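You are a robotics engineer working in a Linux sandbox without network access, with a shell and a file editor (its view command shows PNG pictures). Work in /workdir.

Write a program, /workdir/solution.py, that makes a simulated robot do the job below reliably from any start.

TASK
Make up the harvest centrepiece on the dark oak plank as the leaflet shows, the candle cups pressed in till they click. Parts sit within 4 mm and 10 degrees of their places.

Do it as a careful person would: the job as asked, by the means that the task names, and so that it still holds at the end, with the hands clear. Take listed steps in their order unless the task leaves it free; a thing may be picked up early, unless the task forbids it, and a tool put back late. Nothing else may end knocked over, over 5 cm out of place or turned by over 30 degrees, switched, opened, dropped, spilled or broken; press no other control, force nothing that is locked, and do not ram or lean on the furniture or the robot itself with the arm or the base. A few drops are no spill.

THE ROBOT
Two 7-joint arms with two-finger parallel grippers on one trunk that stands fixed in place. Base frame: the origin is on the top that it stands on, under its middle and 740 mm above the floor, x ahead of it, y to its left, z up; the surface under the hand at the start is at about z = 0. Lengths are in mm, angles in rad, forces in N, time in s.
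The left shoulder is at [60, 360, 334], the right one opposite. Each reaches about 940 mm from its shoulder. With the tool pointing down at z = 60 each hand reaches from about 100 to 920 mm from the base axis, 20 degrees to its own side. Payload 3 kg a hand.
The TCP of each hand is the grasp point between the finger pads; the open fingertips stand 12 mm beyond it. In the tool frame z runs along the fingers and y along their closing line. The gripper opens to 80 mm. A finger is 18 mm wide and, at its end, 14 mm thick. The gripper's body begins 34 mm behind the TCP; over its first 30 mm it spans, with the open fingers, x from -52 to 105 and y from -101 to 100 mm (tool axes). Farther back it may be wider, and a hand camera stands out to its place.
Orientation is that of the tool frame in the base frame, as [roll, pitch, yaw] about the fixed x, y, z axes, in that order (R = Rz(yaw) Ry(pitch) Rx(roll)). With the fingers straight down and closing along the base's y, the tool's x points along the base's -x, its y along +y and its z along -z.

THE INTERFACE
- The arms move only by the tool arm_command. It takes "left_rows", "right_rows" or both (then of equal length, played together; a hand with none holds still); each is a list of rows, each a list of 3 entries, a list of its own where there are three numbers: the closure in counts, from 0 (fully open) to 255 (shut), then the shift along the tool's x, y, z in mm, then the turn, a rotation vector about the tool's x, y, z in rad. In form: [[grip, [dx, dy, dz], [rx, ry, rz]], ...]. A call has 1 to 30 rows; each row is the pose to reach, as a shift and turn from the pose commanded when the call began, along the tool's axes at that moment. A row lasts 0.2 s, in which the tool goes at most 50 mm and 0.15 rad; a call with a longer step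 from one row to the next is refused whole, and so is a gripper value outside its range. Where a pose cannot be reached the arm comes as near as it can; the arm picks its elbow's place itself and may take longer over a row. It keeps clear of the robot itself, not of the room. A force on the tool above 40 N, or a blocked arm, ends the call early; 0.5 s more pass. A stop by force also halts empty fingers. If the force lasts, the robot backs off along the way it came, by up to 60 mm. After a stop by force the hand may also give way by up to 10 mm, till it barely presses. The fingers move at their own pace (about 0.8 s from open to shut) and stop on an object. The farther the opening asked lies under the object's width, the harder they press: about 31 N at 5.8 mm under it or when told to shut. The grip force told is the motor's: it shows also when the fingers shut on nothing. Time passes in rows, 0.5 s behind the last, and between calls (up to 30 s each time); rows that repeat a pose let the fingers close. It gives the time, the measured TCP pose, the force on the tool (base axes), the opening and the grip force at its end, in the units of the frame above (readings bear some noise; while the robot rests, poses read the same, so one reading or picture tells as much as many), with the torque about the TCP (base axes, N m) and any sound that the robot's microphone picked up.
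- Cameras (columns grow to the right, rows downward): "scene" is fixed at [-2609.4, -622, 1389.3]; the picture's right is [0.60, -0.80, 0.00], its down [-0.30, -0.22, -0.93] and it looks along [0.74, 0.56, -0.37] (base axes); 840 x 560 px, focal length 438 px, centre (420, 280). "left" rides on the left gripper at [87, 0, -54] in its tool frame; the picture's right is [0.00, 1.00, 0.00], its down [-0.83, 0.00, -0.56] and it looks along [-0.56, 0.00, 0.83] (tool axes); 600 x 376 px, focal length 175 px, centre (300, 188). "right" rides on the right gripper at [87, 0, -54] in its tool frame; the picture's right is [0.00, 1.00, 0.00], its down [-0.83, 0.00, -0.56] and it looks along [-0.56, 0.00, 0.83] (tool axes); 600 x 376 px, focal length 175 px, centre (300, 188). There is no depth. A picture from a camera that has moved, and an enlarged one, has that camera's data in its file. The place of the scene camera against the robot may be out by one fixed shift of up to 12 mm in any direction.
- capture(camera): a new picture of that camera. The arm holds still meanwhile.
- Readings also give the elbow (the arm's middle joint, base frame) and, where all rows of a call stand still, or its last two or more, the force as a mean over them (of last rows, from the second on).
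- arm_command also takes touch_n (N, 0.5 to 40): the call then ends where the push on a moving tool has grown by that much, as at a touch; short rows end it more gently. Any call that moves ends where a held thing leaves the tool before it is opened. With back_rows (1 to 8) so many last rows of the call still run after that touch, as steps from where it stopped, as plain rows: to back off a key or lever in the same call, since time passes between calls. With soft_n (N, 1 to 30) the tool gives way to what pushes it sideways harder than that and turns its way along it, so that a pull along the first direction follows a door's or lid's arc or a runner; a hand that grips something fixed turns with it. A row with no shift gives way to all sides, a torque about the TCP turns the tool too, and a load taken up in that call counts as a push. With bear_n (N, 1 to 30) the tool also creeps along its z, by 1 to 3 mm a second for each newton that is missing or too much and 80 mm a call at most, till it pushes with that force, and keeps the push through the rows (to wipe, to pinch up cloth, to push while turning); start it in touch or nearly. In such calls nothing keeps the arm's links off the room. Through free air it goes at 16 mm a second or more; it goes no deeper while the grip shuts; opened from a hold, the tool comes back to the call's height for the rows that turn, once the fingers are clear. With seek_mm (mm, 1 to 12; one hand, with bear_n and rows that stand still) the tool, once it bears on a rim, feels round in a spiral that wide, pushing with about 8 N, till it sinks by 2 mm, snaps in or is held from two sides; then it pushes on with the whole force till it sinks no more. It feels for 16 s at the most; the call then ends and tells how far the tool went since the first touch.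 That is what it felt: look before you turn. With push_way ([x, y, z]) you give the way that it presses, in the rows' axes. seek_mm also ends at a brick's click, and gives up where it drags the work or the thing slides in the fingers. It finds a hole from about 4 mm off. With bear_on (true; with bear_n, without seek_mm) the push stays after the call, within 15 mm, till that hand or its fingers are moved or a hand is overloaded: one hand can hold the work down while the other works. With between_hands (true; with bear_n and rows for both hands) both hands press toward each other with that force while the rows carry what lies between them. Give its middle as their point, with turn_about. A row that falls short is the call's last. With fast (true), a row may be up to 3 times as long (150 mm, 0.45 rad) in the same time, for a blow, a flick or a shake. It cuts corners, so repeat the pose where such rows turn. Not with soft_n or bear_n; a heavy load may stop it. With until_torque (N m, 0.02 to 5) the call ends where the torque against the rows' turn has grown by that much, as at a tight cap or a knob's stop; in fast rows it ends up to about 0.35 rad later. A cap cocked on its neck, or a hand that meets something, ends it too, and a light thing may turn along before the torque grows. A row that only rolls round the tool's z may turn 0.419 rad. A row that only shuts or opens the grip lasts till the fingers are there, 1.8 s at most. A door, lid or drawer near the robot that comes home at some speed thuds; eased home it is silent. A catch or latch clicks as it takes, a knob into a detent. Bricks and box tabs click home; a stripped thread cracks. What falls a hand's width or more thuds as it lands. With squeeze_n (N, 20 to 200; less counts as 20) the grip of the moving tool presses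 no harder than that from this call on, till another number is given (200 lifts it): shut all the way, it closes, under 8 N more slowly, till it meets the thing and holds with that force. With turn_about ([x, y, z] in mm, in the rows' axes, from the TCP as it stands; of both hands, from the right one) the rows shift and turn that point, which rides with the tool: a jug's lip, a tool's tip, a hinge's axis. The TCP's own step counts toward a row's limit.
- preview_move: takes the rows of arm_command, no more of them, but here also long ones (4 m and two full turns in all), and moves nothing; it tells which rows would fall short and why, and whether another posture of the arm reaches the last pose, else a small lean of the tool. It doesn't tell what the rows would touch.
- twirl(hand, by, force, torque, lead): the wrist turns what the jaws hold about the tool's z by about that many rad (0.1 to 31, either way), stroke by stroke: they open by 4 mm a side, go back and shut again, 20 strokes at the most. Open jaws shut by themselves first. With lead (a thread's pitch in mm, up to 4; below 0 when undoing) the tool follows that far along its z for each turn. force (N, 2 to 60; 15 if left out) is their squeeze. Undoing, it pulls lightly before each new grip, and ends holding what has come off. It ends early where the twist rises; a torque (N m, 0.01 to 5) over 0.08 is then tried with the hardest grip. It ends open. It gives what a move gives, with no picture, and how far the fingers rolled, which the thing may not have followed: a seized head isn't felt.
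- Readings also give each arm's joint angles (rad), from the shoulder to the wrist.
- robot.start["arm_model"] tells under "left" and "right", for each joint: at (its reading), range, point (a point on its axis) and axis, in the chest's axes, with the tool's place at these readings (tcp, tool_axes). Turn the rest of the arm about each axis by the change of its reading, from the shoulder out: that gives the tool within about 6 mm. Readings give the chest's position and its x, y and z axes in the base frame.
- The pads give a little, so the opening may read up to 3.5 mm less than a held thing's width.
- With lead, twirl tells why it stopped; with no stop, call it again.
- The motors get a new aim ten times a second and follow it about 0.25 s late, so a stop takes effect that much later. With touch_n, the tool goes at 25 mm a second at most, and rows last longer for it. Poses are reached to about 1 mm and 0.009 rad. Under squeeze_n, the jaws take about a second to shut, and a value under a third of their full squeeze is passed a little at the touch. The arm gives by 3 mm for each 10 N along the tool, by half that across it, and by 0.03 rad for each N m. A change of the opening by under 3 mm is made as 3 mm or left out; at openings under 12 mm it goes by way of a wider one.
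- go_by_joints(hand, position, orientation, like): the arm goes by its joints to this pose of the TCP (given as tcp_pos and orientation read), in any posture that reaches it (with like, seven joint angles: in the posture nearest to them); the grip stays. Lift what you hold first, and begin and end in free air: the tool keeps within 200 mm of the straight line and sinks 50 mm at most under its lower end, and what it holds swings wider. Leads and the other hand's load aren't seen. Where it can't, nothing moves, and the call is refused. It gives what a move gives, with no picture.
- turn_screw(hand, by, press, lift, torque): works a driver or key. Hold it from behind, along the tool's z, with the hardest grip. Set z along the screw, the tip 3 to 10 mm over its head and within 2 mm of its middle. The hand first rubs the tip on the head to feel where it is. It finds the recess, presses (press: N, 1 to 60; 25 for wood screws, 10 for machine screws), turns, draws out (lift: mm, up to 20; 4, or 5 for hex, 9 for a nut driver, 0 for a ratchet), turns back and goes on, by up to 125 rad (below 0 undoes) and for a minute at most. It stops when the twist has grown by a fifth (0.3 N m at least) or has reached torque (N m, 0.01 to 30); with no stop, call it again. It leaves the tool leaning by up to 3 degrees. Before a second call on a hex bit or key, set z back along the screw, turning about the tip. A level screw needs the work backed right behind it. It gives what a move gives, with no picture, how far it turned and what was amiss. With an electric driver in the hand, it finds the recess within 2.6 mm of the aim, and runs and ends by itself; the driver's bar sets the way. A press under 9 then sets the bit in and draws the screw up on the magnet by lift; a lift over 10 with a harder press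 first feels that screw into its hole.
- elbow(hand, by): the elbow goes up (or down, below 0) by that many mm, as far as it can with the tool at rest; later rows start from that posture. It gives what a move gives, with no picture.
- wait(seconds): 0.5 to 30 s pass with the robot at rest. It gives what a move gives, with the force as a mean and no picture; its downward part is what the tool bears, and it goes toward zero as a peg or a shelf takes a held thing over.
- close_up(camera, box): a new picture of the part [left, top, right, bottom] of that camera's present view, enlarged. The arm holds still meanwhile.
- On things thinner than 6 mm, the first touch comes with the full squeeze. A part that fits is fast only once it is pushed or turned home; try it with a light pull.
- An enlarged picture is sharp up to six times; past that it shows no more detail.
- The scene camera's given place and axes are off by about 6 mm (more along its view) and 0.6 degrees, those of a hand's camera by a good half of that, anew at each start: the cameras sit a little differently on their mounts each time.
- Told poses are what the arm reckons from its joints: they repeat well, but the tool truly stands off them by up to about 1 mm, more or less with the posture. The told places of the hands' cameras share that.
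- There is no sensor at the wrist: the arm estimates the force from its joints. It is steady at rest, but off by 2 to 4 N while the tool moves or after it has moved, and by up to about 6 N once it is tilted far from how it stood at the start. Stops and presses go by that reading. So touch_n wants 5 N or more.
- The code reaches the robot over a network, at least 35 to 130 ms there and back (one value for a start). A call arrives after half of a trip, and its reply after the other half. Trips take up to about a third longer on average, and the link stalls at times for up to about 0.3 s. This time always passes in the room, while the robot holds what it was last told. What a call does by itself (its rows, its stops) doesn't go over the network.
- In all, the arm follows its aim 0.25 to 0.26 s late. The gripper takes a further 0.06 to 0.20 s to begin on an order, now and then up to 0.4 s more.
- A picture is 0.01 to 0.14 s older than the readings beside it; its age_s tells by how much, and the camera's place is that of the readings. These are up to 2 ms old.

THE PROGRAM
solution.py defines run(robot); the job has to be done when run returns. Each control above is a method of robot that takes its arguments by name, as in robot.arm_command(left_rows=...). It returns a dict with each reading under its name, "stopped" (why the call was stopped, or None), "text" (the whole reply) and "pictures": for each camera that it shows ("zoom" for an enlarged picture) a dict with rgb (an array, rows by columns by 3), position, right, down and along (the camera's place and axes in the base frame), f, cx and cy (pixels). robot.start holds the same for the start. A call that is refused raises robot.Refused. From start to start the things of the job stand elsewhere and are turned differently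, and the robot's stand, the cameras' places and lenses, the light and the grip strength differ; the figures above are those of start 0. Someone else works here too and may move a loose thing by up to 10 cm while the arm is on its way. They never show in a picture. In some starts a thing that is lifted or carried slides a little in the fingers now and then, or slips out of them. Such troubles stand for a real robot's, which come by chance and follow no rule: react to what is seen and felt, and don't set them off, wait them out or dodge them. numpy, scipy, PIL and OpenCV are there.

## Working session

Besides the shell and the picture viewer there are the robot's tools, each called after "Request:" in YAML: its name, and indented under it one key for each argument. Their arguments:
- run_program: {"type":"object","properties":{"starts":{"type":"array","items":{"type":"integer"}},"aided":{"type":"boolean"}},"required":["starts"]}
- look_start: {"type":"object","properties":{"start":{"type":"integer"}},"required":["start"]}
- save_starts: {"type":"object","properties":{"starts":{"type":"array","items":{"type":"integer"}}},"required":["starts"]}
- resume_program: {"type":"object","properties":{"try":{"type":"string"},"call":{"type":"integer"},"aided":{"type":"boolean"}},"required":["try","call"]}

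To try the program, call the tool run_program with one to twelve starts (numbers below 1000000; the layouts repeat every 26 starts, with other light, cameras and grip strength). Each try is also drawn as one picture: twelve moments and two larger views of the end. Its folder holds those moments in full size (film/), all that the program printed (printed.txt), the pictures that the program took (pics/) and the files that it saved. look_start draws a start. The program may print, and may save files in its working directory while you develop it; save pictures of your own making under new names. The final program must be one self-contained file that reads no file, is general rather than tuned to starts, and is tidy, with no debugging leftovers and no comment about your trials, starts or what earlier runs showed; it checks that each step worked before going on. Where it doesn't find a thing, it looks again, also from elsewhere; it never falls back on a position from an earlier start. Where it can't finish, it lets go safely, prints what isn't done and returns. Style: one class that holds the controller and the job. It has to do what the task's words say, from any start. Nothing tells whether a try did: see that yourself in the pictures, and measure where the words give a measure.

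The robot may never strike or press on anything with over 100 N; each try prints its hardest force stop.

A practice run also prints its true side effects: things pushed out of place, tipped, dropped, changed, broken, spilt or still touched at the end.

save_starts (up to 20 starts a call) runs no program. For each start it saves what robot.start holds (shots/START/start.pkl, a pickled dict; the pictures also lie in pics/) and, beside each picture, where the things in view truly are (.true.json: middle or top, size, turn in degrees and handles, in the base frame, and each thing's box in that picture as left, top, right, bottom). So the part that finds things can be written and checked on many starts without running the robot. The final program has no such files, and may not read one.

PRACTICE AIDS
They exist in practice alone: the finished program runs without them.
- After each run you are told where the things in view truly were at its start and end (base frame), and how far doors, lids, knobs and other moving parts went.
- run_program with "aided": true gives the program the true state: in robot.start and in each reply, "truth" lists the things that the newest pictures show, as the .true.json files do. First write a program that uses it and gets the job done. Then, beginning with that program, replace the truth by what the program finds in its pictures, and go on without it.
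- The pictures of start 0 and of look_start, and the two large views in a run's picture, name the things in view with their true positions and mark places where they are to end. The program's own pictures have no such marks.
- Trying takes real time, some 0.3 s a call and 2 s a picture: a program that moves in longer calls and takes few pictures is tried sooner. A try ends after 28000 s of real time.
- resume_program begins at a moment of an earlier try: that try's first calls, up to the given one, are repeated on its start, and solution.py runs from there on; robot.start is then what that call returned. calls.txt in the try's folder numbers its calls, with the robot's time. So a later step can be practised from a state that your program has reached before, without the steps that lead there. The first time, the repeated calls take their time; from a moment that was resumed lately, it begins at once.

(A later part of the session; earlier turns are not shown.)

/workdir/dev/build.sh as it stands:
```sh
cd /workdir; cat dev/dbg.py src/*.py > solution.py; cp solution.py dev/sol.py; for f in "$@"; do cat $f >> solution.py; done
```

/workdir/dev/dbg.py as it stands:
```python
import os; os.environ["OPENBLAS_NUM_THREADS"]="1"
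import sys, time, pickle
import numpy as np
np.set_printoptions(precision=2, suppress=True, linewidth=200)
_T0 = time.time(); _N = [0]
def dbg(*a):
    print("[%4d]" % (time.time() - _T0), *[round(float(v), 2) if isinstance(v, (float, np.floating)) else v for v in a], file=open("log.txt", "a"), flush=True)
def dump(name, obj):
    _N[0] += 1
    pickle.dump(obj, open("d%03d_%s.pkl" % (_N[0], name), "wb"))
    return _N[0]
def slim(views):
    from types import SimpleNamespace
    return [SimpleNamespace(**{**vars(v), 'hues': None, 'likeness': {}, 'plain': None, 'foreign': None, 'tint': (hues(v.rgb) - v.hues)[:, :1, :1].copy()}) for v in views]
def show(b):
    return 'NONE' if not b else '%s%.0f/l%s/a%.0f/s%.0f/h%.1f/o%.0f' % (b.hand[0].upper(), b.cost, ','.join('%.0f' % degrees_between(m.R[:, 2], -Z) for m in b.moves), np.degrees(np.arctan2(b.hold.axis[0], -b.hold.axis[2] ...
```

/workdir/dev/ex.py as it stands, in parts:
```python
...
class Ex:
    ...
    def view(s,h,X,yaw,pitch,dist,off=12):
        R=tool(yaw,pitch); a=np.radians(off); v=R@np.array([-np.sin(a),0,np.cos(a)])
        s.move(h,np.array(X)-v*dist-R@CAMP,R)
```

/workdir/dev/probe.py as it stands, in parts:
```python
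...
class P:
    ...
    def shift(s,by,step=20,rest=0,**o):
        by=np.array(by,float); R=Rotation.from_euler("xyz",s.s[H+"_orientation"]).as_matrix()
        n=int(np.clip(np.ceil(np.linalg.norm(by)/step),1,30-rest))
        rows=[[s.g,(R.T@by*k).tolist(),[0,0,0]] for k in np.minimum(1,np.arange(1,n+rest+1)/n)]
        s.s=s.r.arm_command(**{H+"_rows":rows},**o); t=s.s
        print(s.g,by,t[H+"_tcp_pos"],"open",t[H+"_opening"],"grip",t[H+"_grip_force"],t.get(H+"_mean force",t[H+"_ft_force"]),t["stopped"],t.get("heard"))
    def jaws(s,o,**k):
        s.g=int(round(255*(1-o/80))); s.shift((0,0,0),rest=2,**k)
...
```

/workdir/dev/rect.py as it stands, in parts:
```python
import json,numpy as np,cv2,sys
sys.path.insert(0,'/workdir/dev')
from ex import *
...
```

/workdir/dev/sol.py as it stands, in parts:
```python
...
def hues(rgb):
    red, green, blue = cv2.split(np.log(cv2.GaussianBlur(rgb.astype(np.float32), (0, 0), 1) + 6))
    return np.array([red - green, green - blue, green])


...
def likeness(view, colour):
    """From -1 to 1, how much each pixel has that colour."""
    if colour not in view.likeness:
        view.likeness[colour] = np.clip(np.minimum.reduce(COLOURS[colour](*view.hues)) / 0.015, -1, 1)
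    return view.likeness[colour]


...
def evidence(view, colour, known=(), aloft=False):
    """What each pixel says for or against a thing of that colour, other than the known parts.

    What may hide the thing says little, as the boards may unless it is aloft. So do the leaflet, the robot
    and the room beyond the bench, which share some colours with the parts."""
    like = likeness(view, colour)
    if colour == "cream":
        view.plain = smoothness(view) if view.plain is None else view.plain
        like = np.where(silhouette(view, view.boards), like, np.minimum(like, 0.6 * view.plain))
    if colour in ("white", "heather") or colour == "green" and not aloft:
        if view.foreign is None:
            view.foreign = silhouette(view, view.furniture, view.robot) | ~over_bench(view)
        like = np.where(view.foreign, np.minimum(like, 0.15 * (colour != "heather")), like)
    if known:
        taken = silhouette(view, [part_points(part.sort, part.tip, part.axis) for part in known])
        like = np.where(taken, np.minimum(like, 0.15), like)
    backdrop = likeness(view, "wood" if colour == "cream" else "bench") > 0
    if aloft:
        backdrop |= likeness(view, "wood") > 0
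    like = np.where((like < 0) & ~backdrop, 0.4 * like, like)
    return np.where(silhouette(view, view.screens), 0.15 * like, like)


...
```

View /workdir/v/b.png

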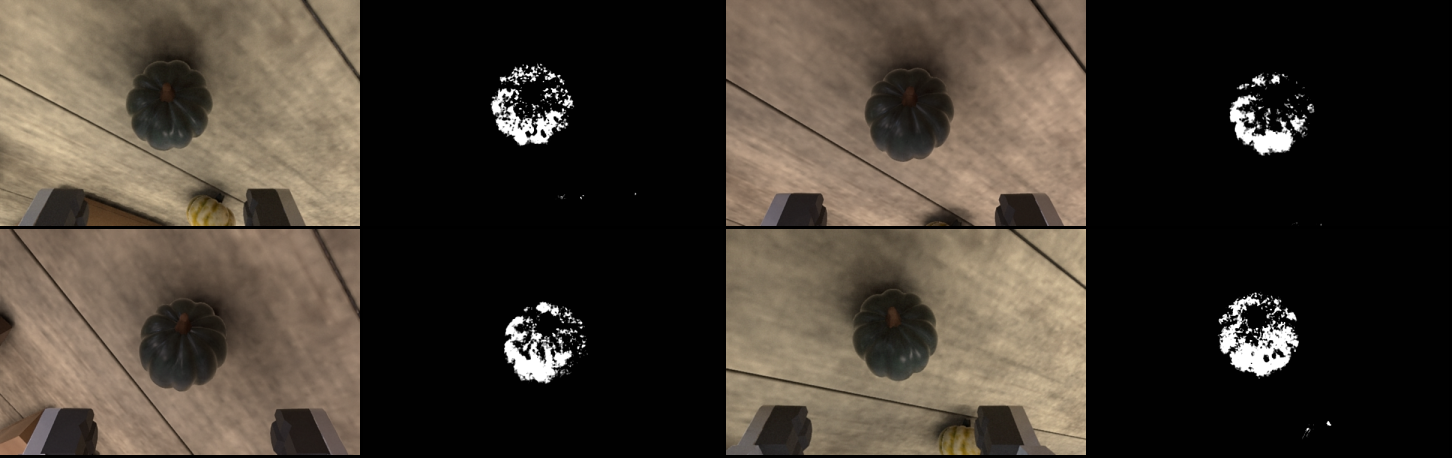

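```bash
cd /workdir && cat > /tmp/e1.py <<'EOF'
import sys; sys.path.insert(0,'/workdir/dev'); from ed import *
sub('''    if aloft:
        backdrop |= likeness(view, "wood") > 0
''','''    if aloft:
        backdrop |= likeness(view, "wood") > 0
    elif colour == "green":
        backdrop &= view.hues[2] > -1.2
''',1)
EOF
python3 /tmp/e1.py; grep -h "verify heather" runs/051_*/log.txt | awk '{$1="";print}' | head -70; grep -h -B6 "verify heather" runs/051_start7[256]/log.txt | grep -E "push|shift|measured" | head -40
```

```text
 789] verify heather posy [1.16 1.7 0.37] 4.1 fit 0.62 12
 876] verify heather posy [ 1. -0.68 1.81] 1.59 fit 0.53 15
 verify heather posy [1.31 2.5 1.8 ] 4.68 fit 0.41 50
 verify heather posy [ 0.84 -0.51 1.73] 2.86 fit 0.32 51
 785] verify heather posy [-0.02 2.07 5. ] 2.92 fit 0.28 14
 955] verify heather posy [-0.93 -0.78 4.04] 5.08 fit 0.47 17
 verify heather posy [-0.67 1.56 1.39] 3.16 fit 0.37 45
 verify heather posy [-2.04 -0.48 0.94] 3.58 fit 0.48 46
 verify heather posy [-1.88 -1.54 1.84] 5.07 fit 0.49 14
 verify heather posy [-1.65 -2.48 1.69] 5.21 fit 0.54 17
 verify heather posy [-1.87 -1.61 -0. ] 5.71 fit 0.45 42
 verify heather posy [-1.78 -3.19 4.09] 4.83 fit 0.54 43
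 778] verify heather posy [0.04 0. 3.76] 1.61 fit 0.56 13
 922] verify heather posy [ 1.15 -1.45 0.74] 3.21 fit 0.51 17
 verify heather posy [ 1.22 -0.88 0.48] 3.65 fit 0.5 41
 688] verify heather posy [ 1.9 -1.64 1.43] 4.51 fit 0.39 11
 770] verify heather posy [ 0.72 -0.44 4. ] 2.26 fit 0.34 14
 verify heather posy [ 2.19 -1.58 4.46] 3.86 fit 0.41 37
 verify heather posy [-0.14 -0.24 3.84] 2.4 fit 0.51 38
 697] verify heather posy [-0.13 -0.29 1.52] 1.05 fit 0.45 10
 841] verify heather posy [-0.94 0.32 0.05] 1.49 fit 0.57 14
 verify heather posy [ 0.1 -0.31 1.84] 1.35 fit 0.48 37
 verify heather posy [-0.35 -0.54 2.6 ] 2.83 fit 0.5 38
 771] verify heather posy [-1.85 -1.66 1.35] 4.39 fit 0.49 13
 verify heather posy [-2.76 -0.92 2.26] 5.61 fit 0.57 18
 verify heather posy [-1.67 -2.03 1.21] 3.96 fit 0.52 43
 verify heather posy [-1.61 -0.88 2.02] 5.99 fit 0.49 44
 678] verify heather posy [-0.52 -2.17 3.67] 5.82 fit 0.58 10
 937] verify heather posy [-1.79 0.02 2.9 ] 2.54 fit 0.55 13
 verify heather posy [ 0.05 -2.4 1.12] 6.59 fit 0.44 38
 verify heather posy [-1.91 -1.22 2.6 ] 3.11 fit 0.49 39
 835] verify heather posy [-1.64 0.4 3.87] 1.84 fit 0.51 10
 975] verify heather posy [1.65 1.03 5.58] 1.45 fit 0.6 13
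 verify heather posy [-0.15 -0.16 2.63] 2.26 fit 0.54 37
 verify heather posy [0.98 0.38 0.47] 1.59 fit 0.52 38
 692] verify heather posy [-0.46 1.85 0.73] 4.95 fit 0.51 10
 790] verify heather posy [-0.76 2.19 1.33] 5.73 fit 0.54 13
 verify heather posy [-0.65 2.18 1.42] 6.42 fit 0.52 37
 verify heather posy [-1.37 2.27 0.87] 6.31 fit 0.52 38
 764] verify heather posy [-1.25 -1.84 1.53] 5.28 fit 0.56 12
 899] verify heather posy [ 2.71 -0.36 2.41] 7.25 fit 0.48 16
 verify heather posy [-2.08 -1.58 1.06] 5.42 fit 0.43 42
 verify heather posy [ 2.44 -0.3 1.91] 8.56 fit 0.39 43
 745] verify heather posy [-1.21 -2.05 0.37] 3.81 fit 0.48 12
 845] verify heather posy [ 0.11 -1.41 0.37] 4.12 fit 0.5 15
 verify heather posy [-1. -2.29 0.53] 4.91 fit 0.51 49
[ 758] measured heather posy [-2.88  0.76  0.3 ] 4.26 fit 0.48 open 14.8 sep 53 13
[ 774]   push 1.85 [ 1.36 -0.4   0.34] [0. 0.] False
[ 775]   push 1.27 [ 1.18 -0.42  2.34] [-0.1 -0.1] False
[ 944]   push 1.8 [0.37 0.94 0.42] [0. 0.] False
[ 945]   push 0.7 [-0.23 -0.03  0.05] [0. 0.] False
[1822]   push 2.44 [ 1.59 -1.48 -2.12] [0.1 0. ] False
[1823]   push 1.24 [ 1.85 -1.52 -0.29] [-0.3  0. ] False
[1889] measured heather posy [ 4.44  5.25 -6.54] 10.53 fit 0.56 open 15.0 sep 36 13
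[1901]   push 1.87 [-1.89 -0.92  1.65] [0. 0.] False
[1902]   push 0.67 [-2.83 -0.72  3.13] [-0.2  0.2] False
[1972]   push 6.33 [-0.71 -1.8  -0.33] [-0.1 -0.2] False
[1973]   push 5.33 [ 0.49 -0.09  1.4 ] [0.  0.1] False
[1974]   push 4.23 [ 0.68 -1.21  0.74] [0.1 0. ] False
[1975]   push 2.23 [ 0.44 -1.47  0.86] [-0.3  0. ] False
[1976]   push 1.23 [ 0.51 -1.76 -0.59] [ 0.1 -0.1] False
[2737]   push 2.17 [ 0.62  0.28 -0.99] [0. 0.] False
[2738]   push 1.07 [-0.57  0.41 -1.17] [-0.1 -0.3] False
[ 752] measured heather posy [0.5  1.82 0.47] 1.03 fit 0.69 open 14.7 sep 54 12
[ 766]   push 2.1 [0.65 0.84 0.25] [0. 0.] False
[ 767]   push 1.1 [0.6  0.87 0.42] [ 0.  -0.1] False
[ 884] measured heather posy [ 1.63  0.14 -0.79] 0.05 fit 0.76 open 14.9 sep 54 16
[ 908]   push 2.23 [ 0.53 -1.1   2.08] [0. 0.] False
[ 910]   push 2.24 [-0.51 -0.39  7.16] [0. 0.] False
[1597]   push 0.78 [-0.89  0.62  1.1 ] [ 0.3 -0.1] False
```

```bash
cd /workdir && cat dev/probe.py; sh dev/lg.sh 051_88 600 910; grep -n "=====" runs/051_start88/log.txt | head -12
```

```text
import numpy as np
from scipy.spatial.transform import Rotation
H="right"
class P:
    def __init__(s,robot): s.r=robot; s.s=robot.start; s.g=int(round(255*(1-62/80)))
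    def shift(s,by,step=20,rest=0,**o):
        by=np.array(by,float); R=Rotation.from_euler("xyz",s.s[H+"_orientation"]).as_matrix()
        n=int(np.clip(np.ceil(np.linalg.norm(by)/step),1,30-rest))
        rows=[[s.g,(R.T@by*k).tolist(),[0,0,0]] for k in np.minimum(1,np.arange(1,n+rest+1)/n)]
        s.s=s.r.arm_command(**{H+"_rows":rows},**o); t=s.s
        print(s.g,by,t[H+"_tcp_pos"],"open",t[H+"_opening"],"grip",t[H+"_grip_force"],t.get(H+"_mean force",t[H+"_ft_force"]),t["stopped"],t.get("heard"))
    def jaws(s,o,**k):
        s.g=int(round(255*(1-o/80))); s.shift((0,0,0),rest=2,**k)
def run(robot):
    p=P(robot)
measured candle cup [1.4 1.05 -0.63] 1.34 fit 0.71 open 27.3 sep 51 9
shift left [-0. -0. -18.] TOUCH None [-2.2 4.8 -0.6]
 push 11.9/-0 11.9/3(3) 10.1/5(5) 9.1/5 7.8/5 7.2/7 6.3/10(3) 5.8/12 5.3/15 4.8/17 2.3/16 0.9/17(3)!
670 ===== heather posy 1 t 537.6 cpu 85.53
examine heather posy [602.07 -388.51 9.16] [2.38 0.81 0.77] tilt 82.48 fit 0.6 10
direct 0 15 [0] R5/l34,48/a48/s0/h0.6/o18/w15
check 54 0.59 0.77
shut 15.1 18.4 [-0.06 0.12 -0.82] [1.44 -2.72 2.24]
over R3/l48/a48/s0/h0.6/o12/w15 
measured heather posy [-3.42 -0.07 -0.09] 0.23 fit 0.35 open 15.1 sep 52 11
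 push 1.8/-1 0.8/-1
verify heather posy [-1.25 -1.84 1.53] 5.28 fit 0.56 12
764 ===== heather posy 3 t 653.5 cpu 90.82
examine heather posy [423.85 -633.84 9.79] [3.08 0.57 1.64] tilt 81.79 fit 0.59 13
direct 0 15 [0] NONE
stopover R9/l14,13/a96/s0/h0.1/o18/w15
check 62 1.67 0.69
shut 14.8 17.9 [-0.29 0.47 -0.46] [-0.7 -1.09 1.47]
shift right [-0. -0. -11.5] TOUCH None [-0.3 -2.7 0.5]
laid [312.26 137.41 6.22] 83.11 [-0.3 -2.7 0.5]
811 ===== heather posy 3 t 712.3 cpu 94.95
examine heather posy [332.12 116.05 8.89] [0.2 -1.71 -0.69] tilt 83.28 fit 0.62 14
direct 0 15 [0] R4/l35,48/a48/s0/h1.1/o18/w15
check 66 0.97 0.62
shut 15.1 17.5 [0.35 -0.47 0.33] [-0.99 -1.07 1.71]
over R3/l48/a48/s0/h1.1/o12/w15 
measured heather posy [-1.72 0.3 -1.03] 0.5 fit 0.71 open 15.1 sep 103 15
 push 2.1/1 1.1/1
verify heather posy [2.71 -0.36 2.41] 7.25 fit 0.48 16
899 ===== tall candle 2 t 819.1 cpu 100.09
examine tall candle [252.44 195.39 82.99] [-0.03 1.52 -0.01] tilt 0.7 fit 0.67 17
1:[   1] ===== candle cup 0 t 2.2 cpu 0.39
42:[ 324] ===== candle cup 2 t 235.5 cpu 37.39
49:[ 366] ===== candle cup 2 t 282.5 cpu 42.7
86:[ 509] ===== candle cup 4 t 416.9 cpu 67.05
111:[ 670] ===== heather posy 1 t 537.6 cpu 85.53
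124:[ 764] ===== heather posy 3 t 653.5 cpu 90.82
132:[ 811] ===== heather posy 3 t 712.3 cpu 94.95
145:[ 899] ===== tall candle 2 t 819.1 cpu 100.09
158:[ 979] ===== short candle 0 t 918.0 cpu 106.74
172:[1062] ===== short candle 4 t 1026.9 cpu 111.17
186:[1150] ===== white gourd 5 t 1139.0 cpu 115.92
191:[1190] ===== white gourd 5 t 1183.3 cpu 120.19
```

```bash
cd /workdir && head -3 runs/051_start88/calls.txt | cut -c1-200; python3 - <<'EOF'
import re
for l in open('/workdir/runs/051_start88/calls.txt'):
    m=re.findall(r'[\d.]+',l)
    try:
        if 612<float(m[1])<645: print(l[:150].rstrip())
    except: pass
EOF
ls -la runs/051_start88/*.pkl | sed -n 10,13p; grep "anchor \[" runs/051_start88/log.txt | sed -n 1,10p; tail -1 runs/051_start88/log.txt; grep -n calib runs/051_start88/log.txt
```

```text
1 1.2 s arm_command
2 2.2 s arm_command
3 4.5 s go_by_joints
324 612.1 s go_by_joints
325 614.3 s go_by_joints
326 617.2 s go_by_joints
327 618.2 s arm_command
328 619.6 s arm_command
329 620.6 s arm_command
330 621.7 s arm_command
331 622.7 s arm_command
332 623.7 s arm_command
333 624.7 s arm_command
334 631.3 s arm_command
335 632.5 s arm_command
336 633.9 s arm_command
337 634.9 s arm_command
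338 636.5 s arm_command
339 638.3 s arm_command
340 639.5 s arm_command
341 641.3 s go_by_joints
342 643.9 s go_by_joints
-rw-r--r-- 1 agent agent 2261218 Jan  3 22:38 runs/051_start88/d010_examine.pkl
-rw-r--r-- 1 agent agent 1523860 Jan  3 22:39 runs/051_start88/d011_hold.pkl
-rw-r--r-- 1 agent agent 1511846 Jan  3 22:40 runs/051_start88/d012_verify.pkl
-rw-r--r-- 1 agent agent 2254460 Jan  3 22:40 runs/051_start88/d013_examine.pkl
[  74]   anchor [(1, [0, 1, 2, 3, 4, 5, 6, 7, 8]), (2, [1, 2, 3, 4, 6, 7, 8]), (3, []), (4, []), (5, []), (6, [0, 1, 2, 3, 4, 5, 6, 7, 8]), (7, [1, 2, 3, 4, 6, 7, 8]), (8, [4, 8]), (9, [6, 7, 8]), (10, [5, 6, 7, 8])] [ 1.22 -0.  ] 0.18 [ 0.3   0.42  0.07  0.73  0.   -0.05 -0.   -0.    0.    0.    0.    0.   -0.   -0.   -0.    0.14 -0.12 -0.67 -0.21  0.1  -0.44  0.16 -0.28 -0.05 -0.82 -0.   -0.6  -0.87 -0.11 -0.07] max 0.5
[ 281]   anchor [(23, [0]), (24, [0])] [ 0.66 -0.13] 0.07 [-0.31  0.14  0.48  0.01 -0.08 -0.02] max 0.14
[ 387]   anchor [(29, [1, 2, 3, 4, 5, 6, 7, 8]), (30, [1, 2, 3, 4, 7, 8]), (31, []), (32, []), (33, []), (34, [1, 2, 3, 4, 5, 6, 7, 8]), (35, [1, 2, 3, 4, 5, 6, 7, 8]), (36, [4, 8]), (37, [1, 2, 3, 4, 5, 6, 7, 8]), (38, [1, 2, 3, 5, 6, 7, 8])] [ 0.68 -0.32] -0.04 [ 0.39  0.24  0.01  0.65 -0.03  0.14  0.   -0.   -0.    0.   -0.   -0.   -0.   -0.   -0.    0.45  0.37 -0.32  0.06 -0.3  -0.69 -0.22 -0.33 -0.06 -0.81 -0.18 -0.39 -0.85  0.37 -0.03] max 0.52
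[ 472]   anchor [(43, [1, 2, 3, 6]), (44, [1, 2, 3])] [ 0.76 -0.19] -0.03 [-0.35  0.44  0.09  0.01 -0.35 -0.41] max 0.17
[ 625]   anchor [(49, [4, 8]), (50, [3, 4])] [0.04 0.1 ] 0.12 [ 0.11 -0.35  0.2  -0.13  0.31  0.18] max 0.11
[ 732]   anchor [(55, [5, 6]), (56, [1, 5, 6])] [-0.47  0.01] -0.09 [ 0.3  -0.29  0.07 -0.09  0.28  0.76] max 0.23
[ 764]   anchor [(57, [5, 6, 7]), (58, [5, 6])] [-0.38 -0.14] -0.03 [ 0.19 -0.21 -0.14 -0.02  0.27  0.29] max 0.39
[ 870]   anchor [(67, [3, 8]), (68, [3, 7])] [0.81 0.25] 1.32 [-0.34 -1.26 -0.91 -0.02  1.13  0.49] max 0.69
[ 898]   anchor [(69, [5, 6, 7]), (70, [6])] [-0.27 -0.02] -1.05 [ 0.09 -0.42  0.57  0.03  0.43  0.27] max 0.55
[ 944]   anchor [(75, []), (76, [5, 6])] [-0.01  0.01] -0.18 [ 0.    0.    0.    0.01 -0.    0.63] max 0.2
[1751] END 1861.2 cpu 167.97 [240.16 -95.78   0.21]
4:[  61] calib 8 69 0.25 [ 248.08 -129.35    0.33] [-2.31 -0.08  4.89] [-2.71 -2.86  0.44]
```

```bash
cd /workdir && cat dev/probe.py > solution.py && cat >> solution.py <<'EOF'
    p.g=255
    def T(tag):
        r=robot.capture(camera="right"); t=r.get("truth"); t=t["things"] if isinstance(t,dict) else t
        for x in t:
            if "posy" in x["name"] or "plank" in x["name"] or "cup" in x["name"]: print("   ",tag,{k:v for k,v in x.items() if k not in("size","box")})
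    T("start")
    p.shift((0,0,-1.2),step=.7,rest=2); T("as before")
    p.jaws(27); T("open")
    p.shift((0,0,0),rest=10); T("later")
    p.jaws(0); p.shift((0,0,0),rest=3); T("regrip")
    p.jaws(27); T("open")
    p.jaws(0); p.shift((0,0,0),rest=3); T("regrip")
    for k in range(2): p.shift((0,0,-1.2),step=.7,rest=2)
    T("pressed")
    p.jaws(27); T("open")
EOF
```

```text
(no output)
```

Request:
resume_program:
  try: "051_start88"
  call: 335
  aided: true

```text
start 88: the program ran to its end; ended at 655 s after 20 calls; force stops 0; side effects: none; picture: runs/052_start88/film.png
truly, at the start (base frame, mm): oak plank middle [248.0, -129.0, 23.0], turned 19.0 degrees; short candle middle [229.0, 124.0, 63.0], turned -108.0 degrees; tall candle middle [252.0, 195.0, 83.0], turned -108.0 degrees; short candle middle [206.0, 52.0, 63.0], turned -108.0 degrees; white gourd middle [281.0, -628.0, 23.0], turned 55.0 degrees; orange gourd middle [224.0, -365.0, 28.0], turned -83.0 degrees; green gourd middle [640.0, -520.0, 28.0], turned -134.0 degrees; striped gourd middle [434.0, -330.0, 31.0], turned 117.0 degrees; heather posy middle [391.0, -633.0, 14.0], turned 148.0 degrees; heather posy middle [576.0, -406.0, 14.0], turned -57.0 degrees; candle cup middle [320.0, 392.0, 21.0], turned -177.0 degrees; candle cup middle [359.0, 50.0, 21.0], turned 105.0 degrees; candle cup middle [84.0, 74.0, 21.0], turned 89.0 degrees; centrepiece leaflet middle [585.0, 14.0, 133.0], turned -78.0 degrees; gourd block middle [325.0, -435.0, 17.0], turned -90.0 degrees
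truly, at the end (base frame, mm): oak plank middle [248.0, -129.0, 23.0], turned 19.0 degrees; white gourd middle [281.0, -628.0, 23.0], turned 55.0 degrees; orange gourd middle [224.0, -365.0, 28.0], turned -83.0 degrees; green gourd middle [640.0, -520.0, 28.0], turned -134.0 degrees; striped gourd middle [434.0, -330.0, 31.0], turned 117.0 degrees; heather posy middle [391.0, -633.0, 14.0], turned 148.0 degrees; heather posy middle [175.0, -128.0, 81.0], turned -50.0 degrees; candle cup middle [361.0, -60.0, 54.0], turned -143.0 degrees; candle cup middle [116.0, -146.0, 51.0], turned 114.0 degrees; candle block middle [196.0, 134.0, 17.0], turned -108.0 degrees; gourd block middle [325.0, -435.0, 17.0], turned -90.0 degrees; centrepiece leaflet middle [585.0, 14.0, 133.0], turned -78.0 degrees
45.0]}
    open {'name': 'candle cup', 'centre': [361.0, -60.0, 54.0], 'yaw': -143.0, 'tilt': 0, 'foot_top_z': [33.0, 75.0]}
    open {'name': 'candle cup', 'centre': [116.0, -146.0, 51.0], 'yaw': 114.0, 'tilt': 0, 'foot_top_z': [30.0, 72.0]}
255 [0. 0. 0.] [178.5, -122.1, 75.5] open 14.8 grip 18.2 [-1.88, 0.02, -0.92] None None
255 [0. 0. 0.] [178.5, -122.1, 75.5] open 14.8 grip 18.0 [-2.33, 0.08, -0.84] None None
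    regrip {'name': 'oak plank', 'centre': [248.0, -129.0, 23.0], 'yaw': 19.0, 'tilt': 0, 'foot_top_z': [0.0, 45.0]}
    regrip {'name': 'heather posy', 'centre': [391.0, -633.0, 14.0], 'yaw': 148.0, 'tilt': 82, 'foot_top_z': [-14.0, 42.0]}
    regrip {'name': 'heather posy', 'centre': [175.0, -128.0, 81.0], 'yaw': -50.0, 'tilt': 6, 'foot_top_z': [17.0, 145.0]}
    regrip {'name': 'candle cup', 'centre': [361.0, -60.0, 54.0], 'yaw': -143.0, 'tilt': 0, 'foot_top_z': [33.0, 75.0]}
    regrip {'name': 'candle cup', 'centre': [116.0, -146.0, 51.0], 'yaw': 114.0, 'tilt': 0, 'foot_top_z': [30.0, 72.0]}
255 [ 0.   0.  -1.2] [178.5, -122.0, 75.5] open 14.8 grip 18.2 [-2.73, -0.54, 3.27] None None
255 [ 0.   0.  -1.2] [178.5, -122.1, 75.5] open 14.8 grip 18.2 [-2.65, 0.43, 6.66] None None
    pressed {'name': 'oak plank', 'centre': [248.0, -129.0, 23.0], 'yaw': 19.0, 'tilt': 0, 'foot_top_z': [0.0, 45.0]}
    pressed {'name': 'heather posy', 'centre': [391.0, -633.0, 14.0], 'yaw': 148.0, 'tilt': 82, 'foot_top_z': [-14.0, 42.0]}
    pressed {'name': 'heather posy', 'centre': [175.0, -128.0, 81.0], 'yaw': -50.0, 'tilt': 6, 'foot_top_z': [17.0, 145.0]}
    pressed {'name': 'candle cup', 'centre': [361.0, -60.0, 54.0], 'yaw': -143.0, 'tilt': 0, 'foot_top_z': [33.0, 75.0]}
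    pressed {'name': 'candle cup', 'centre': [116.0, -146.0, 51.0], 'yaw': 114.0, 'tilt': 0, 'foot_top_z': [30.0, 72.0]}
169 [0. 0. 0.] [178.5, -122.1, 75.5] open 27.0 grip 0.1 [-1.31, 0.15, -1.16] None None
    open {'name': 'oak plank', 'centre': [248.0, -129.0, 23.0], 'yaw': 19.0, 'tilt': 0, 'foot_top_z': [0.0, 45.0]}
    open {'name': 'heather posy', 'centre': [391.0, -633.0, 14.0], 'yaw': 148.0, 'tilt': 82, 'foot_top_z': [-14.0, 42.0]}
    open {'name': 'heather posy', 'centre': [175.0, -128.0, 81.0], 'yaw': -50.0, 'tilt': 6, 'foot_top_z': [17.0, 145.0]}
    open {'name': 'candle cup', 'centre': [361.0, -60.0, 54.0], 'yaw': -143.0, 'tilt': 0, 'foot_top_z': [33.0, 75.0]}
    open {'name': 'candle cup', 'centre': [116.0, -146.0, 51.0], 'yaw': 114.0, 'tilt': 0, 'foot_top_z': [30.0, 72.0]}
```

```bash
cd /workdir && grep -v -E "plank|391.0|116.0" runs/052_start88/printed.txt | cut -c1-150; ls runs/052_start88 runs/051_start88 | grep -v pkl
```

```text
    start {'name': 'heather posy', 'centre': [176.0, -126.0, 84.0], 'yaw': -49.0, 'tilt': 2, 'foot_top_z': [22.0, 147.0]}
    start {'name': 'candle cup', 'centre': [361.0, -60.0, 54.0], 'yaw': -143.0, 'tilt': 0, 'foot_top_z': [33.0, 75.0]}
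255 [ 0.   0.  -1.2] [178.4, -122.2, 75.6] open 15.1 grip 18.4 [-1.56, -0.17, -1.37] None None
    as before {'name': 'heather posy', 'centre': [176.0, -126.0, 83.0], 'yaw': -49.0, 'tilt': 2, 'foot_top_z': [21.0, 146.0]}
    as before {'name': 'candle cup', 'centre': [361.0, -60.0, 54.0], 'yaw': -143.0, 'tilt': 0, 'foot_top_z': [33.0, 75.0]}
169 [0. 0. 0.] [178.4, -122.2, 75.6] open 27.0 grip 0.0 [-1.52, -0.27, -1.28] None None
    open {'name': 'heather posy', 'centre': [173.0, -124.0, 81.0], 'yaw': -50.0, 'tilt': 5, 'foot_top_z': [17.0, 145.0]}
    open {'name': 'candle cup', 'centre': [361.0, -60.0, 54.0], 'yaw': -143.0, 'tilt': 0, 'foot_top_z': [33.0, 75.0]}
169 [0. 0. 0.] [178.4, -122.2, 75.6] open 27.0 grip 0.1 [-1.53, -0.24, -1.24] None None
    later {'name': 'heather posy', 'centre': [173.0, -124.0, 81.0], 'yaw': -50.0, 'tilt': 5, 'foot_top_z': [17.0, 145.0]}
    later {'name': 'candle cup', 'centre': [361.0, -60.0, 54.0], 'yaw': -143.0, 'tilt': 0, 'foot_top_z': [33.0, 75.0]}
255 [0. 0. 0.] [178.4, -122.2, 75.6] open 14.8 grip 17.6 [-1.47, -0.3, -1.11] None None
255 [0. 0. 0.] [178.4, -122.2, 75.6] open 14.8 grip 17.9 [-1.48, -0.31, -1.03] None None
    regrip {'name': 'heather posy', 'centre': [175.0, -128.0, 81.0], 'yaw': -49.0, 'tilt': 5, 'foot_top_z': [17.0, 145.0]}
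    regrip {'name': 'candle cup', 'centre': [361.0, -60.0, 54.0], 'yaw': -143.0, 'tilt': 0, 'foot_top_z': [33.0, 75.0]}
169 [0. 0. 0.] [178.4, -122.2, 75.5] open 27.0 grip 0.1 [-1.49, -0.22, -1.16] None None
    open {'name': 'heather posy', 'centre': [175.0, -129.0, 81.0], 'yaw': -50.0, 'tilt': 6, 'foot_top_z': [17.0, 145.0]}
    open {'name': 'candle cup', 'centre': [361.0, -60.0, 54.0], 'yaw': -143.0, 'tilt': 0, 'foot_top_z': [33.0, 75.0]}
255 [0. 0. 0.] [178.5, -122.1, 75.5] open 14.8 grip 18.2 [-1.88, 0.02, -0.92] None None
255 [0. 0. 0.] [178.5, -122.1, 75.5] open 14.8 grip 18.0 [-2.33, 0.08, -0.84] None None
    regrip {'name': 'heather posy', 'centre': [175.0, -128.0, 81.0], 'yaw': -50.0, 'tilt': 6, 'foot_top_z': [17.0, 145.0]}
    regrip {'name': 'candle cup', 'centre': [361.0, -60.0, 54.0], 'yaw': -143.0, 'tilt': 0, 'foot_top_z': [33.0, 75.0]}
255 [ 0.   0.  -1.2] [178.5, -122.0, 75.5] open 14.8 grip 18.2 [-2.73, -0.54, 3.27] None None
255 [ 0.   0.  -1.2] [178.5, -122.1, 75.5] open 14.8 grip 18.2 [-2.65, 0.43, 6.66] None None
    pressed {'name': 'heather posy', 'centre': [175.0, -128.0, 81.0], 'yaw': -50.0, 'tilt': 6, 'foot_top_z': [17.0, 145.0]}
    pressed {'name': 'candle cup', 'centre': [361.0, -60.0, 54.0], 'yaw': -143.0, 'tilt': 0, 'foot_top_z': [33.0, 75.0]}
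169 [0. 0. 0.] [178.5, -122.1, 75.5] open 27.0 grip 0.1 [-1.31, 0.15, -1.16] None None
    open {'name': 'heather posy', 'centre': [175.0, -128.0, 81.0], 'yaw': -50.0, 'tilt': 6, 'foot_top_z': [17.0, 145.0]}
    open {'name': 'candle cup', 'centre': [361.0, -60.0, 54.0], 'yaw': -143.0, 'tilt': 0, 'foot_top_z': [33.0, 75.0]}
runs/051_start88:
calls.txt
film
film.png
log.txt
pics
printed.txt
solution.py

runs/052_start88:
calls.txt
film
film.png
pics
printed.txt
solution.py
```

```bash
cd /workdir && ls runs/051_start88/film; cat dev/probe.py > solution.py && cat >> solution.py <<'EOF'
    p.g=255
    hole=np.array([177.4,-123.7])
    def T(tag):
        r=robot.capture(camera="right"); t=r.get("truth"); t=t["things"] if isinstance(t,dict) else t
        for x in t:
            if "posy" in x["name"] and x["centre"][2]>40:
                print("   ",tag,(np.array(x["centre"])-(*hole,0)).round(1),x["tilt"],x["foot_top_z"],p.s["right_ft_force"]); return np.array(x["centre"])-(*hole,0)
    def right(c,dz):
        R=Rotation.from_euler("xyz",p.s[H+"_orientation"]).as_matrix(); at=np.array(p.s[H+"_tcp_pos"])
        spin=np.cross(np.array([c[0],c[1],0])/50,[0,0,1]); piv=R.T@(np.array([*hole,32])-at)
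        rows=[[p.g,(R.T@np.array([0,0,dz])*k).tolist(),(R.T@spin*k).tolist()] for k in (.25,.5,.75,1,1,1)]
        p.s=robot.arm_command(right_rows=rows,turn_about=piv.tolist())
    import io,contextlib
    def q(f,*a,**k):
        with contextlib.redirect_stdout(io.StringIO()): f(*a,**k)
    for trial in range(5):
        c=T("start"); right(c,0); c=T("righted"); right(c*.7,0); c=T("righted")
        q(p.shift,(0,0,81-c[2]-(0.8 if trial%2==0 else -1)),step=.7,rest=2); T("down")
        q(p.jaws,27); T("open")
        q(p.shift,(0,0,0),rest=10); T("later")
        q(p.jaws,0); q(p.shift,(0,0,0),rest=3); q(p.shift,(0,0,3),step=1,rest=1)
EOF
```

```text
00_0s.png
01_53s.png
02_116s.png
03_197s.png
04_277s.png
05_453s.png
06_632s.png
07_913s.png
08_1071s.png
09_1319s.png
10_1543s.png
11_1861s.png
```

Request:
resume_program:
  try: "051_start88"
  call: 335
  aided: true

```text
start 88: the program ran to its end; ended at 712 s after 70 calls; force stops 0; side effects: cp posy1 is still touched; picture: runs/053_start88/film.png
truly, at the start (base frame, mm): oak plank middle [248.0, -129.0, 23.0], turned 19.0 degrees; short candle middle [229.0, 124.0, 63.0], turned -108.0 degrees; tall candle middle [252.0, 195.0, 83.0], turned -108.0 degrees; short candle middle [206.0, 52.0, 63.0], turned -108.0 degrees; white gourd middle [281.0, -628.0, 23.0], turned 55.0 degrees; orange gourd middle [224.0, -365.0, 28.0], turned -83.0 degrees; green gourd middle [640.0, -520.0, 28.0], turned -134.0 degrees; striped gourd middle [434.0, -330.0, 31.0], turned 117.0 degrees; heather posy middle [391.0, -633.0, 14.0], turned 148.0 degrees; heather posy middle [576.0, -406.0, 14.0], turned -57.0 degrees; candle cup middle [320.0, 392.0, 21.0], turned -177.0 degrees; candle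 cup middle [359.0, 50.0, 21.0], turned 105.0 degrees; candle cup middle [84.0, 74.0, 21.0], turned 89.0 degrees; centrepiece leaflet middle [585.0, 14.0, 133.0], turned -78.0 degrees; gourd block middle [325.0, -435.0, 17.0], turned -90.0 degrees
truly, at the end (base frame, mm): oak plank middle [248.0, -129.0, 23.0], turned 19.0 degrees; short candle middle [229.0, 124.0, 63.0], turned -108.0 degrees; tall candle middle [252.0, 195.0, 83.0], turned -108.0 degrees; short candle middle [206.0, 52.0, 63.0], turned -108.0 degrees; white gourd middle [281.0, -628.0, 23.0], turned 55.0 degrees; orange gourd middle [224.0, -365.0, 28.0], turned -83.0 degrees; green gourd middle [640.0, -520.0, 28.0], turned -134.0 degrees; striped gourd middle [434.0, -330.0, 31.0], turned 117.0 degrees; heather posy middle [391.0, -633.0, 14.0], turned 148.0 degrees; heather posy middle [178.0, -123.0, 83.0], turned -49.0 degrees; candle cup middle [362.0, -60.0, 54.0], turned -143.0 degrees; candle cup middle [376.0, 55.0, 18.0], turned 103.0 degrees; candle cup middle [116.0, -146.0, 51.0], turned 114.0 degrees; candle block middle [196.0, 134.0, 17.0], turned -108.0 degrees; gourd block middle [325.0, -435.0, 17.0], turned -90.0 degrees; centrepiece leaflet middle [585.0, 14.0, 133.0], turned -78.0 degrees
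    start [-1.4 -2.3 84. ] 2 [22.0, 147.0] [-0.9, -1.1, -1.1]
    righted [-0.4  0.7 84. ] 1 [22.0, 147.0] [0.2, -2.0, -1.0]
    righted [-0.4 -0.3 84. ] 1 [22.0, 146.0] [0.1, 0.5, -0.1]
    down [-0.4 -0.3 81. ] 1 [19.0, 144.0] [-0.1, -0.7, -0.9]
    open [-0.4 -0.3 81. ] 0 [19.0, 143.0] [-0.3, -0.8, -0.5]
    later [-0.4 -1.3 81. ] 1 [19.0, 143.0] [-0.3, -0.8, -0.5]
    start [ 0.6 -1.3 84. ] 1 [22.0, 147.0] [-2.1, -0.2, -2.5]
    righted [-0.4 -0.3 84. ] 1 [22.0, 146.0] [-0.8, -0.6, -2.0]
    righted [-0.4  0.7 85. ] 1 [23.0, 147.0] [-0.6, -0.2, -3.4]
    down [-0.4  0.7 82. ] 1 [19.0, 144.0] [1.5, -0.6, -1.3]
    open [ 0.6  3.7 81. ] 4 [17.0, 145.0] [1.4, -0.5, -1.3]
    later [ 0.6  3.7 81. ] 4 [17.0, 145.0] [1.4, -0.5, -1.4]
    start [ 1.6  2.7 84. ] 4 [20.0, 148.0] [-0.5, 0.2, -1.7]
    righted [-0.4  0.7 84. ] 1 [21.0, 146.0] [0.1, -0.1, -3.5]
    righted [-0.4  0.7 84. ] 1 [22.0, 146.0] [0.1, -0.9, -2.8]
    down [-0.4 -0.3 81. ] 1 [19.0, 143.0] [-1.2, -0.4, 2.4]
    open [-4.4  0.7 81. ] 5 [17.0, 145.0] [-0.4, -0.8, -1.6]
    later [-4.4  0.7 81. ] 5 [17.0, 145.0] [-0.4, -0.7, -1.4]
    start [-2.4 -4.3 85. ] 5 [21.0, 148.0] [0.7, -1.6, -2.4]
    righted [-0.4  0.7 85. ] 1 [22.0, 147.0] [0.2, -0.4, -1.9]
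    righted [-0.4  0.7 84. ] 1 [22.0, 147.0] [0.1, -0.3, -1.4]
    down [-0.4 -0.3 83. ] 1 [20.0, 145.0] [0.1, 1.3, -3.3]
    open [-0.4 -0.3 81. ] 1 [19.0, 143.0] [0.2, 1.2, -3.2]
    later [ 0.6 -0.3 81. ] 1 [19.0, 143.0] [0.0, 1.1, -3.2]
    start [ 0.6  0.7 84. ] 1 [22.0, 146.0] [-0.8, -0.6, -2.6]
    righted [-0.4 -0.3 84. ] 0 [22.0, 146.0] [0.9, 0.6, -1.5]
    righted [-0.4  0.7 84. ] 0 [22.0, 146.0] [0.0, -0.3, -1.4]
    down [-0.4 -0.3 81. ] 0 [19.0, 143.0] [-0.4, -1.8, 0.8]
    open [-0.4  0.7 81. ] 0 [19.0, 143.0] [0.3, -1.9, -0.5]
    later [ 0.6 -1.3 81. ] 1 [19.0, 143.0] [0.3, -2.0, -0.4]
```

```bash
cd /workdir && sh dev/build.sh && python3 -c "
import cv2
im=cv2.imread('runs/051_start88/film.png'); print(im.shape)
h=im.shape[0]; cv2.imwrite('v/b.png',im[h-570:])"
```

```text
(1000, 1280, 3)
```

View /workdir/v/b.png

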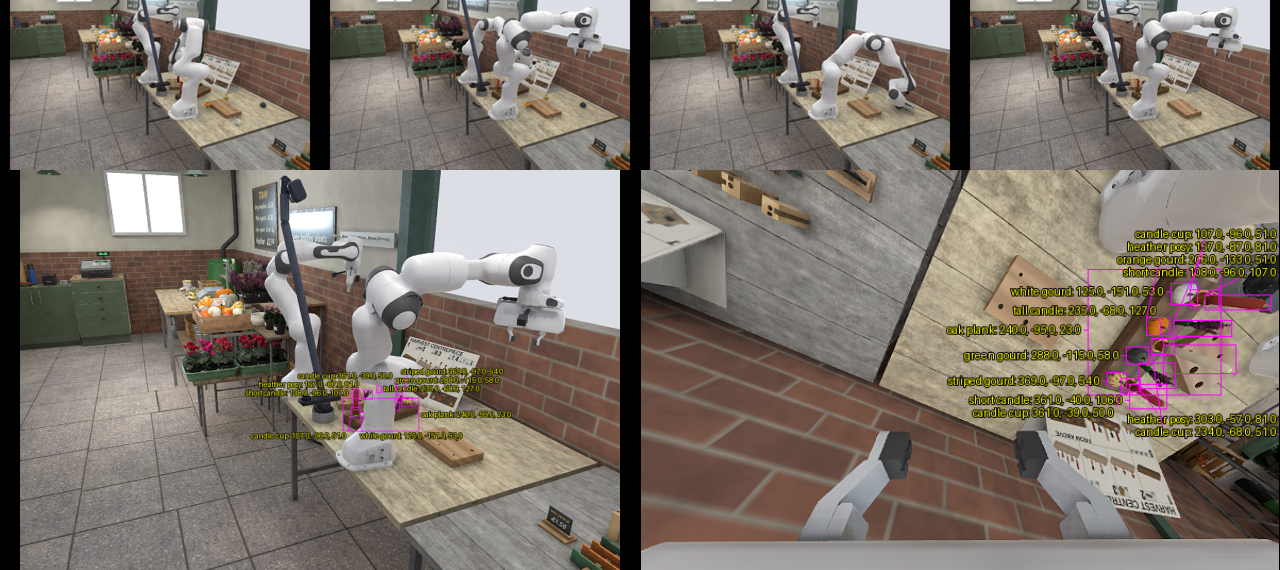

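```bash
cd /workdir && cat > dev/probe_posy.py <<'EOF'
    p.g=255
    hole=np.array([177.4,-123.7])
    def T(tag,show=True):
        r=robot.capture(camera="right"); t=r.get("truth"); t=t["things"] if isinstance(t,dict) else t
        for x in t:
            if "posy" in x["name"] and x["centre"][2]>40:
                if show: print(tag,(np.array(x["centre"])-(*hole,0)).round(1),x["tilt"],end=" | ")
                return np.array(x["centre"])-(*hole,0)
    def rotate(spin,by=(0,0,0),z=32):
        R=Rotation.from_euler("xyz",p.s[H+"_orientation"]).as_matrix(); at=np.array(p.s[H+"_tcp_pos"]); piv=R.T@(np.array([*hole,z])-at)
        rows=[[p.g,(R.T@np.array(by,float)*k).tolist(),(R.T@spin*k).tolist()] for k in (.25,.5,.75,1,1,1)]
        p.s=robot.arm_command(right_rows=rows,turn_about=piv.tolist())
    def right(c): rotate(np.cross(np.array([c[0],c[1],0])/50,[0,0,1]))
    import io,contextlib
    def q(f,*a,**k):
        with contextlib.redirect_stdout(io.StringIO()): f(*a,**k)
    print(Rotation.from_euler("xyz",p.s[H+"_orientation"]).as_matrix().round(2))
EOF
cat dev/probe.py dev/probe_posy.py > solution.py && cat >> solution.py <<'EOF'
    for trial in range(12):
        a=np.radians(trial*30); A=np.array([np.cos(a),np.sin(a),0]); print("\n",trial*30,end=" ")
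        c=T("start",0); right(c); c=T("righted",0); right(c*.7); c=T("righted")
        rotate(np.cross([0,0,1],A)*np.radians(2.3),A*1.3,45)
        q(p.shift,(0,0,81-c[2]-0.8),step=.7,rest=2); T("down"); print(p.s["right_ft_force"],end=" ")
        q(p.jaws,27)
        q(p.shift,(0,0,0),rest=10); T("later")
        q(p.jaws,0); q(p.shift,(0,0,0),rest=3); q(p.shift,(0,0,3),step=1,rest=1)
        rotate(-np.cross([0,0,1],A)*np.radians(2.3),-A*1.3,45)
EOF
```

```text
(no output)
```

Request:
resume_program:
  try: "051_start88"
  call: 335
  aided: true

```text
start 88: the program ran to its end; ended at 863 s after 180 calls; force stops 0; side effects: cp posy1 is still touched; picture: runs/054_start88/film.png
truly, at the start (base frame, mm): oak plank middle [248.0, -129.0, 23.0], turned 19.0 degrees; short candle middle [229.0, 124.0, 63.0], turned -108.0 degrees; tall candle middle [252.0, 195.0, 83.0], turned -108.0 degrees; short candle middle [206.0, 52.0, 63.0], turned -108.0 degrees; white gourd middle [281.0, -628.0, 23.0], turned 55.0 degrees; orange gourd middle [224.0, -365.0, 28.0], turned -83.0 degrees; green gourd middle [640.0, -520.0, 28.0], turned -134.0 degrees; striped gourd middle [434.0, -330.0, 31.0], turned 117.0 degrees; heather posy middle [391.0, -633.0, 14.0], turned 148.0 degrees; heather posy middle [576.0, -406.0, 14.0], turned -57.0 degrees; candle cup middle [320.0, 392.0, 21.0], turned -177.0 degrees; candle cup middle [359.0, 50.0, 21.0], turned 105.0 degrees; candle cup middle [84.0, 74.0, 21.0], turned 89.0 degrees; centrepiece leaflet middle [585.0, 14.0, 133.0], turned -78.0 degrees; gourd block middle [325.0, -435.0, 17.0], turned -90.0 degrees
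truly, at the end (base frame, mm): oak plank middle [248.0, -129.0, 23.0], turned 19.0 degrees; short candle middle [229.0, 124.0, 63.0], turned -108.0 degrees; tall candle middle [252.0, 195.0, 83.0], turned -108.0 degrees; short candle middle [206.0, 52.0, 63.0], turned -108.0 degrees; white gourd middle [281.0, -628.0, 23.0], turned 55.0 degrees; orange gourd middle [224.0, -365.0, 28.0], turned -83.0 degrees; green gourd middle [640.0, -520.0, 28.0], turned -134.0 degrees; striped gourd middle [434.0, -330.0, 31.0], turned 117.0 degrees; heather posy middle [391.0, -633.0, 14.0], turned 148.0 degrees; heather posy middle [179.0, -123.0, 84.0], turned -49.0 degrees; candle cup middle [361.0, -60.0, 54.0], turned -143.0 degrees; candle cup middle [376.0, 55.0, 18.0], turned 103.0 degrees; candle cup middle [116.0, -145.0, 51.0], turned 114.0 degrees; candle block middle [196.0, 134.0, 17.0], turned -108.0 degrees; gourd block middle [325.0, -435.0, 17.0], turned -90.0 degrees; centrepiece leaflet middle [585.0, 14.0, 133.0], turned -78.0 degrees
[[-0.38 -0.83 -0.42]
 [-0.55  0.56 -0.62]
 [ 0.74 -0.   -0.67]]

 0 righted [-0.4 -0.3 84. ] 1 | down [ 2.6  0.7 81. ] 3 | [-1.2, -0.4, 2.3] later [ 2.6 -0.3 81. ] 3 | 
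 30 righted [-0.4  0.7 84. ] 1 | down [ 2.6  1.7 81. ] 3 | [-0.5, -0.4, 3.2] later [ 2.6  1.7 81. ] 3 | 
 60 righted [ 0.6 -0.3 84. ] 1 | down [ 1.6  1.7 81. ] 3 | [0.2, -2.9, 8.4] later [ 1.6  1.7 81. ] 3 | 
 90 righted [ 0.6 -0.3 82. ] 1 | down [-0.4  1.7 81. ] 2 | [-0.8, 1.6, 0.9] later [-0.4  1.7 81. ] 2 | 
 120 righted [ 0.6 -0.3 84. ] 2 | down [-0.4  1.7 81. ] 3 | [-1.3, -0.4, 3.2] later [ 1.6  3.7 81. ] 6 | 
 150 righted [ 0.6 -0.3 83. ] 1 | down [-2.4  1.7 81. ] 3 | [-0.4, -2.2, 0.6] later [-2.4  1.7 81. ] 3 | 
 180 righted [-0.4 -0.3 84. ] 1 | down [-2.4  0.7 81. ] 3 | [0.6, -1.8, -1.2] later [-4.4  1.7 81. ] 7 | 
 210 righted [ 0.6 -0.3 84. ] 1 | down [-1.4 -1.3 81. ] 2 | [-0.7, -1.0, 2.4] later [ 0.6 -0.3 81. ] 0 | 
 240 righted [-0.4 -1.3 83. ] 1 | down [-1.4 -2.3 81. ] 3 | [-0.5, -0.8, 1.8] later [-2.4 -5.3 81. ] 7 | 
 270 righted [ 0.6  0.7 83. ] 1 | down [ 0.6 -2.3 81. ] 2 | [-0.5, -0.4, 1.1] later [-0.4 -0.3 81. ] 1 | 
 300 righted [-0.4 -0.3 84. ] 1 | down [ 0.6 -2.3 81. ] 3 | [-1.1, -0.7, 4.4] later [ 0.6 -4.3 81. ] 5 | 
 330 righted [ 0.6  0.7 83. ] 1 | down [ 2.6 -1.3 81. ] 3 | [-1.6, -1.8, 3.5] later [ 4.6 -3.3 81. ] 7 |
```

```bash
cd /workdir && sed -i 's/hole=np.array(\[177.4,-123.7\])/hole=np.array([177.25,-124.5])/' dev/probe_posy.py && cat dev/probe.py dev/probe_posy.py > solution.py && cat >> solution.py <<'EOF'
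    for over in (0.4,1.0,1.6):
      for trial in range(8):
        a=np.radians(19+trial*45); A=np.array([np.cos(a),np.sin(a),0]); print("\n",over,19+trial*45,end=" ")
        c=T("start",0); right(c); c=T("righted",0); right(c*.7); c=T("r")
        s=over+(1.0 if trial%2==0 else 1.4)
        rotate(np.cross([0,0,1],A)*np.radians(1.5),A*s,45)
        q(p.shift,(0,0,81-c[2]-0.8),step=.7,rest=2); T("d"); print(np.round(p.s["right_ft_force"]),end=" ")
        q(p.jaws,27)
        q(p.shift,(0,0,0),rest=20); T("")
        q(p.jaws,0); q(p.shift,(0,0,0),rest=3); q(p.shift,(0,0,3),step=1,rest=1)
        rotate(-np.cross([0,0,1],A)*np.radians(1.5),-A*s,45)
EOF
```

```text
(no output)
```

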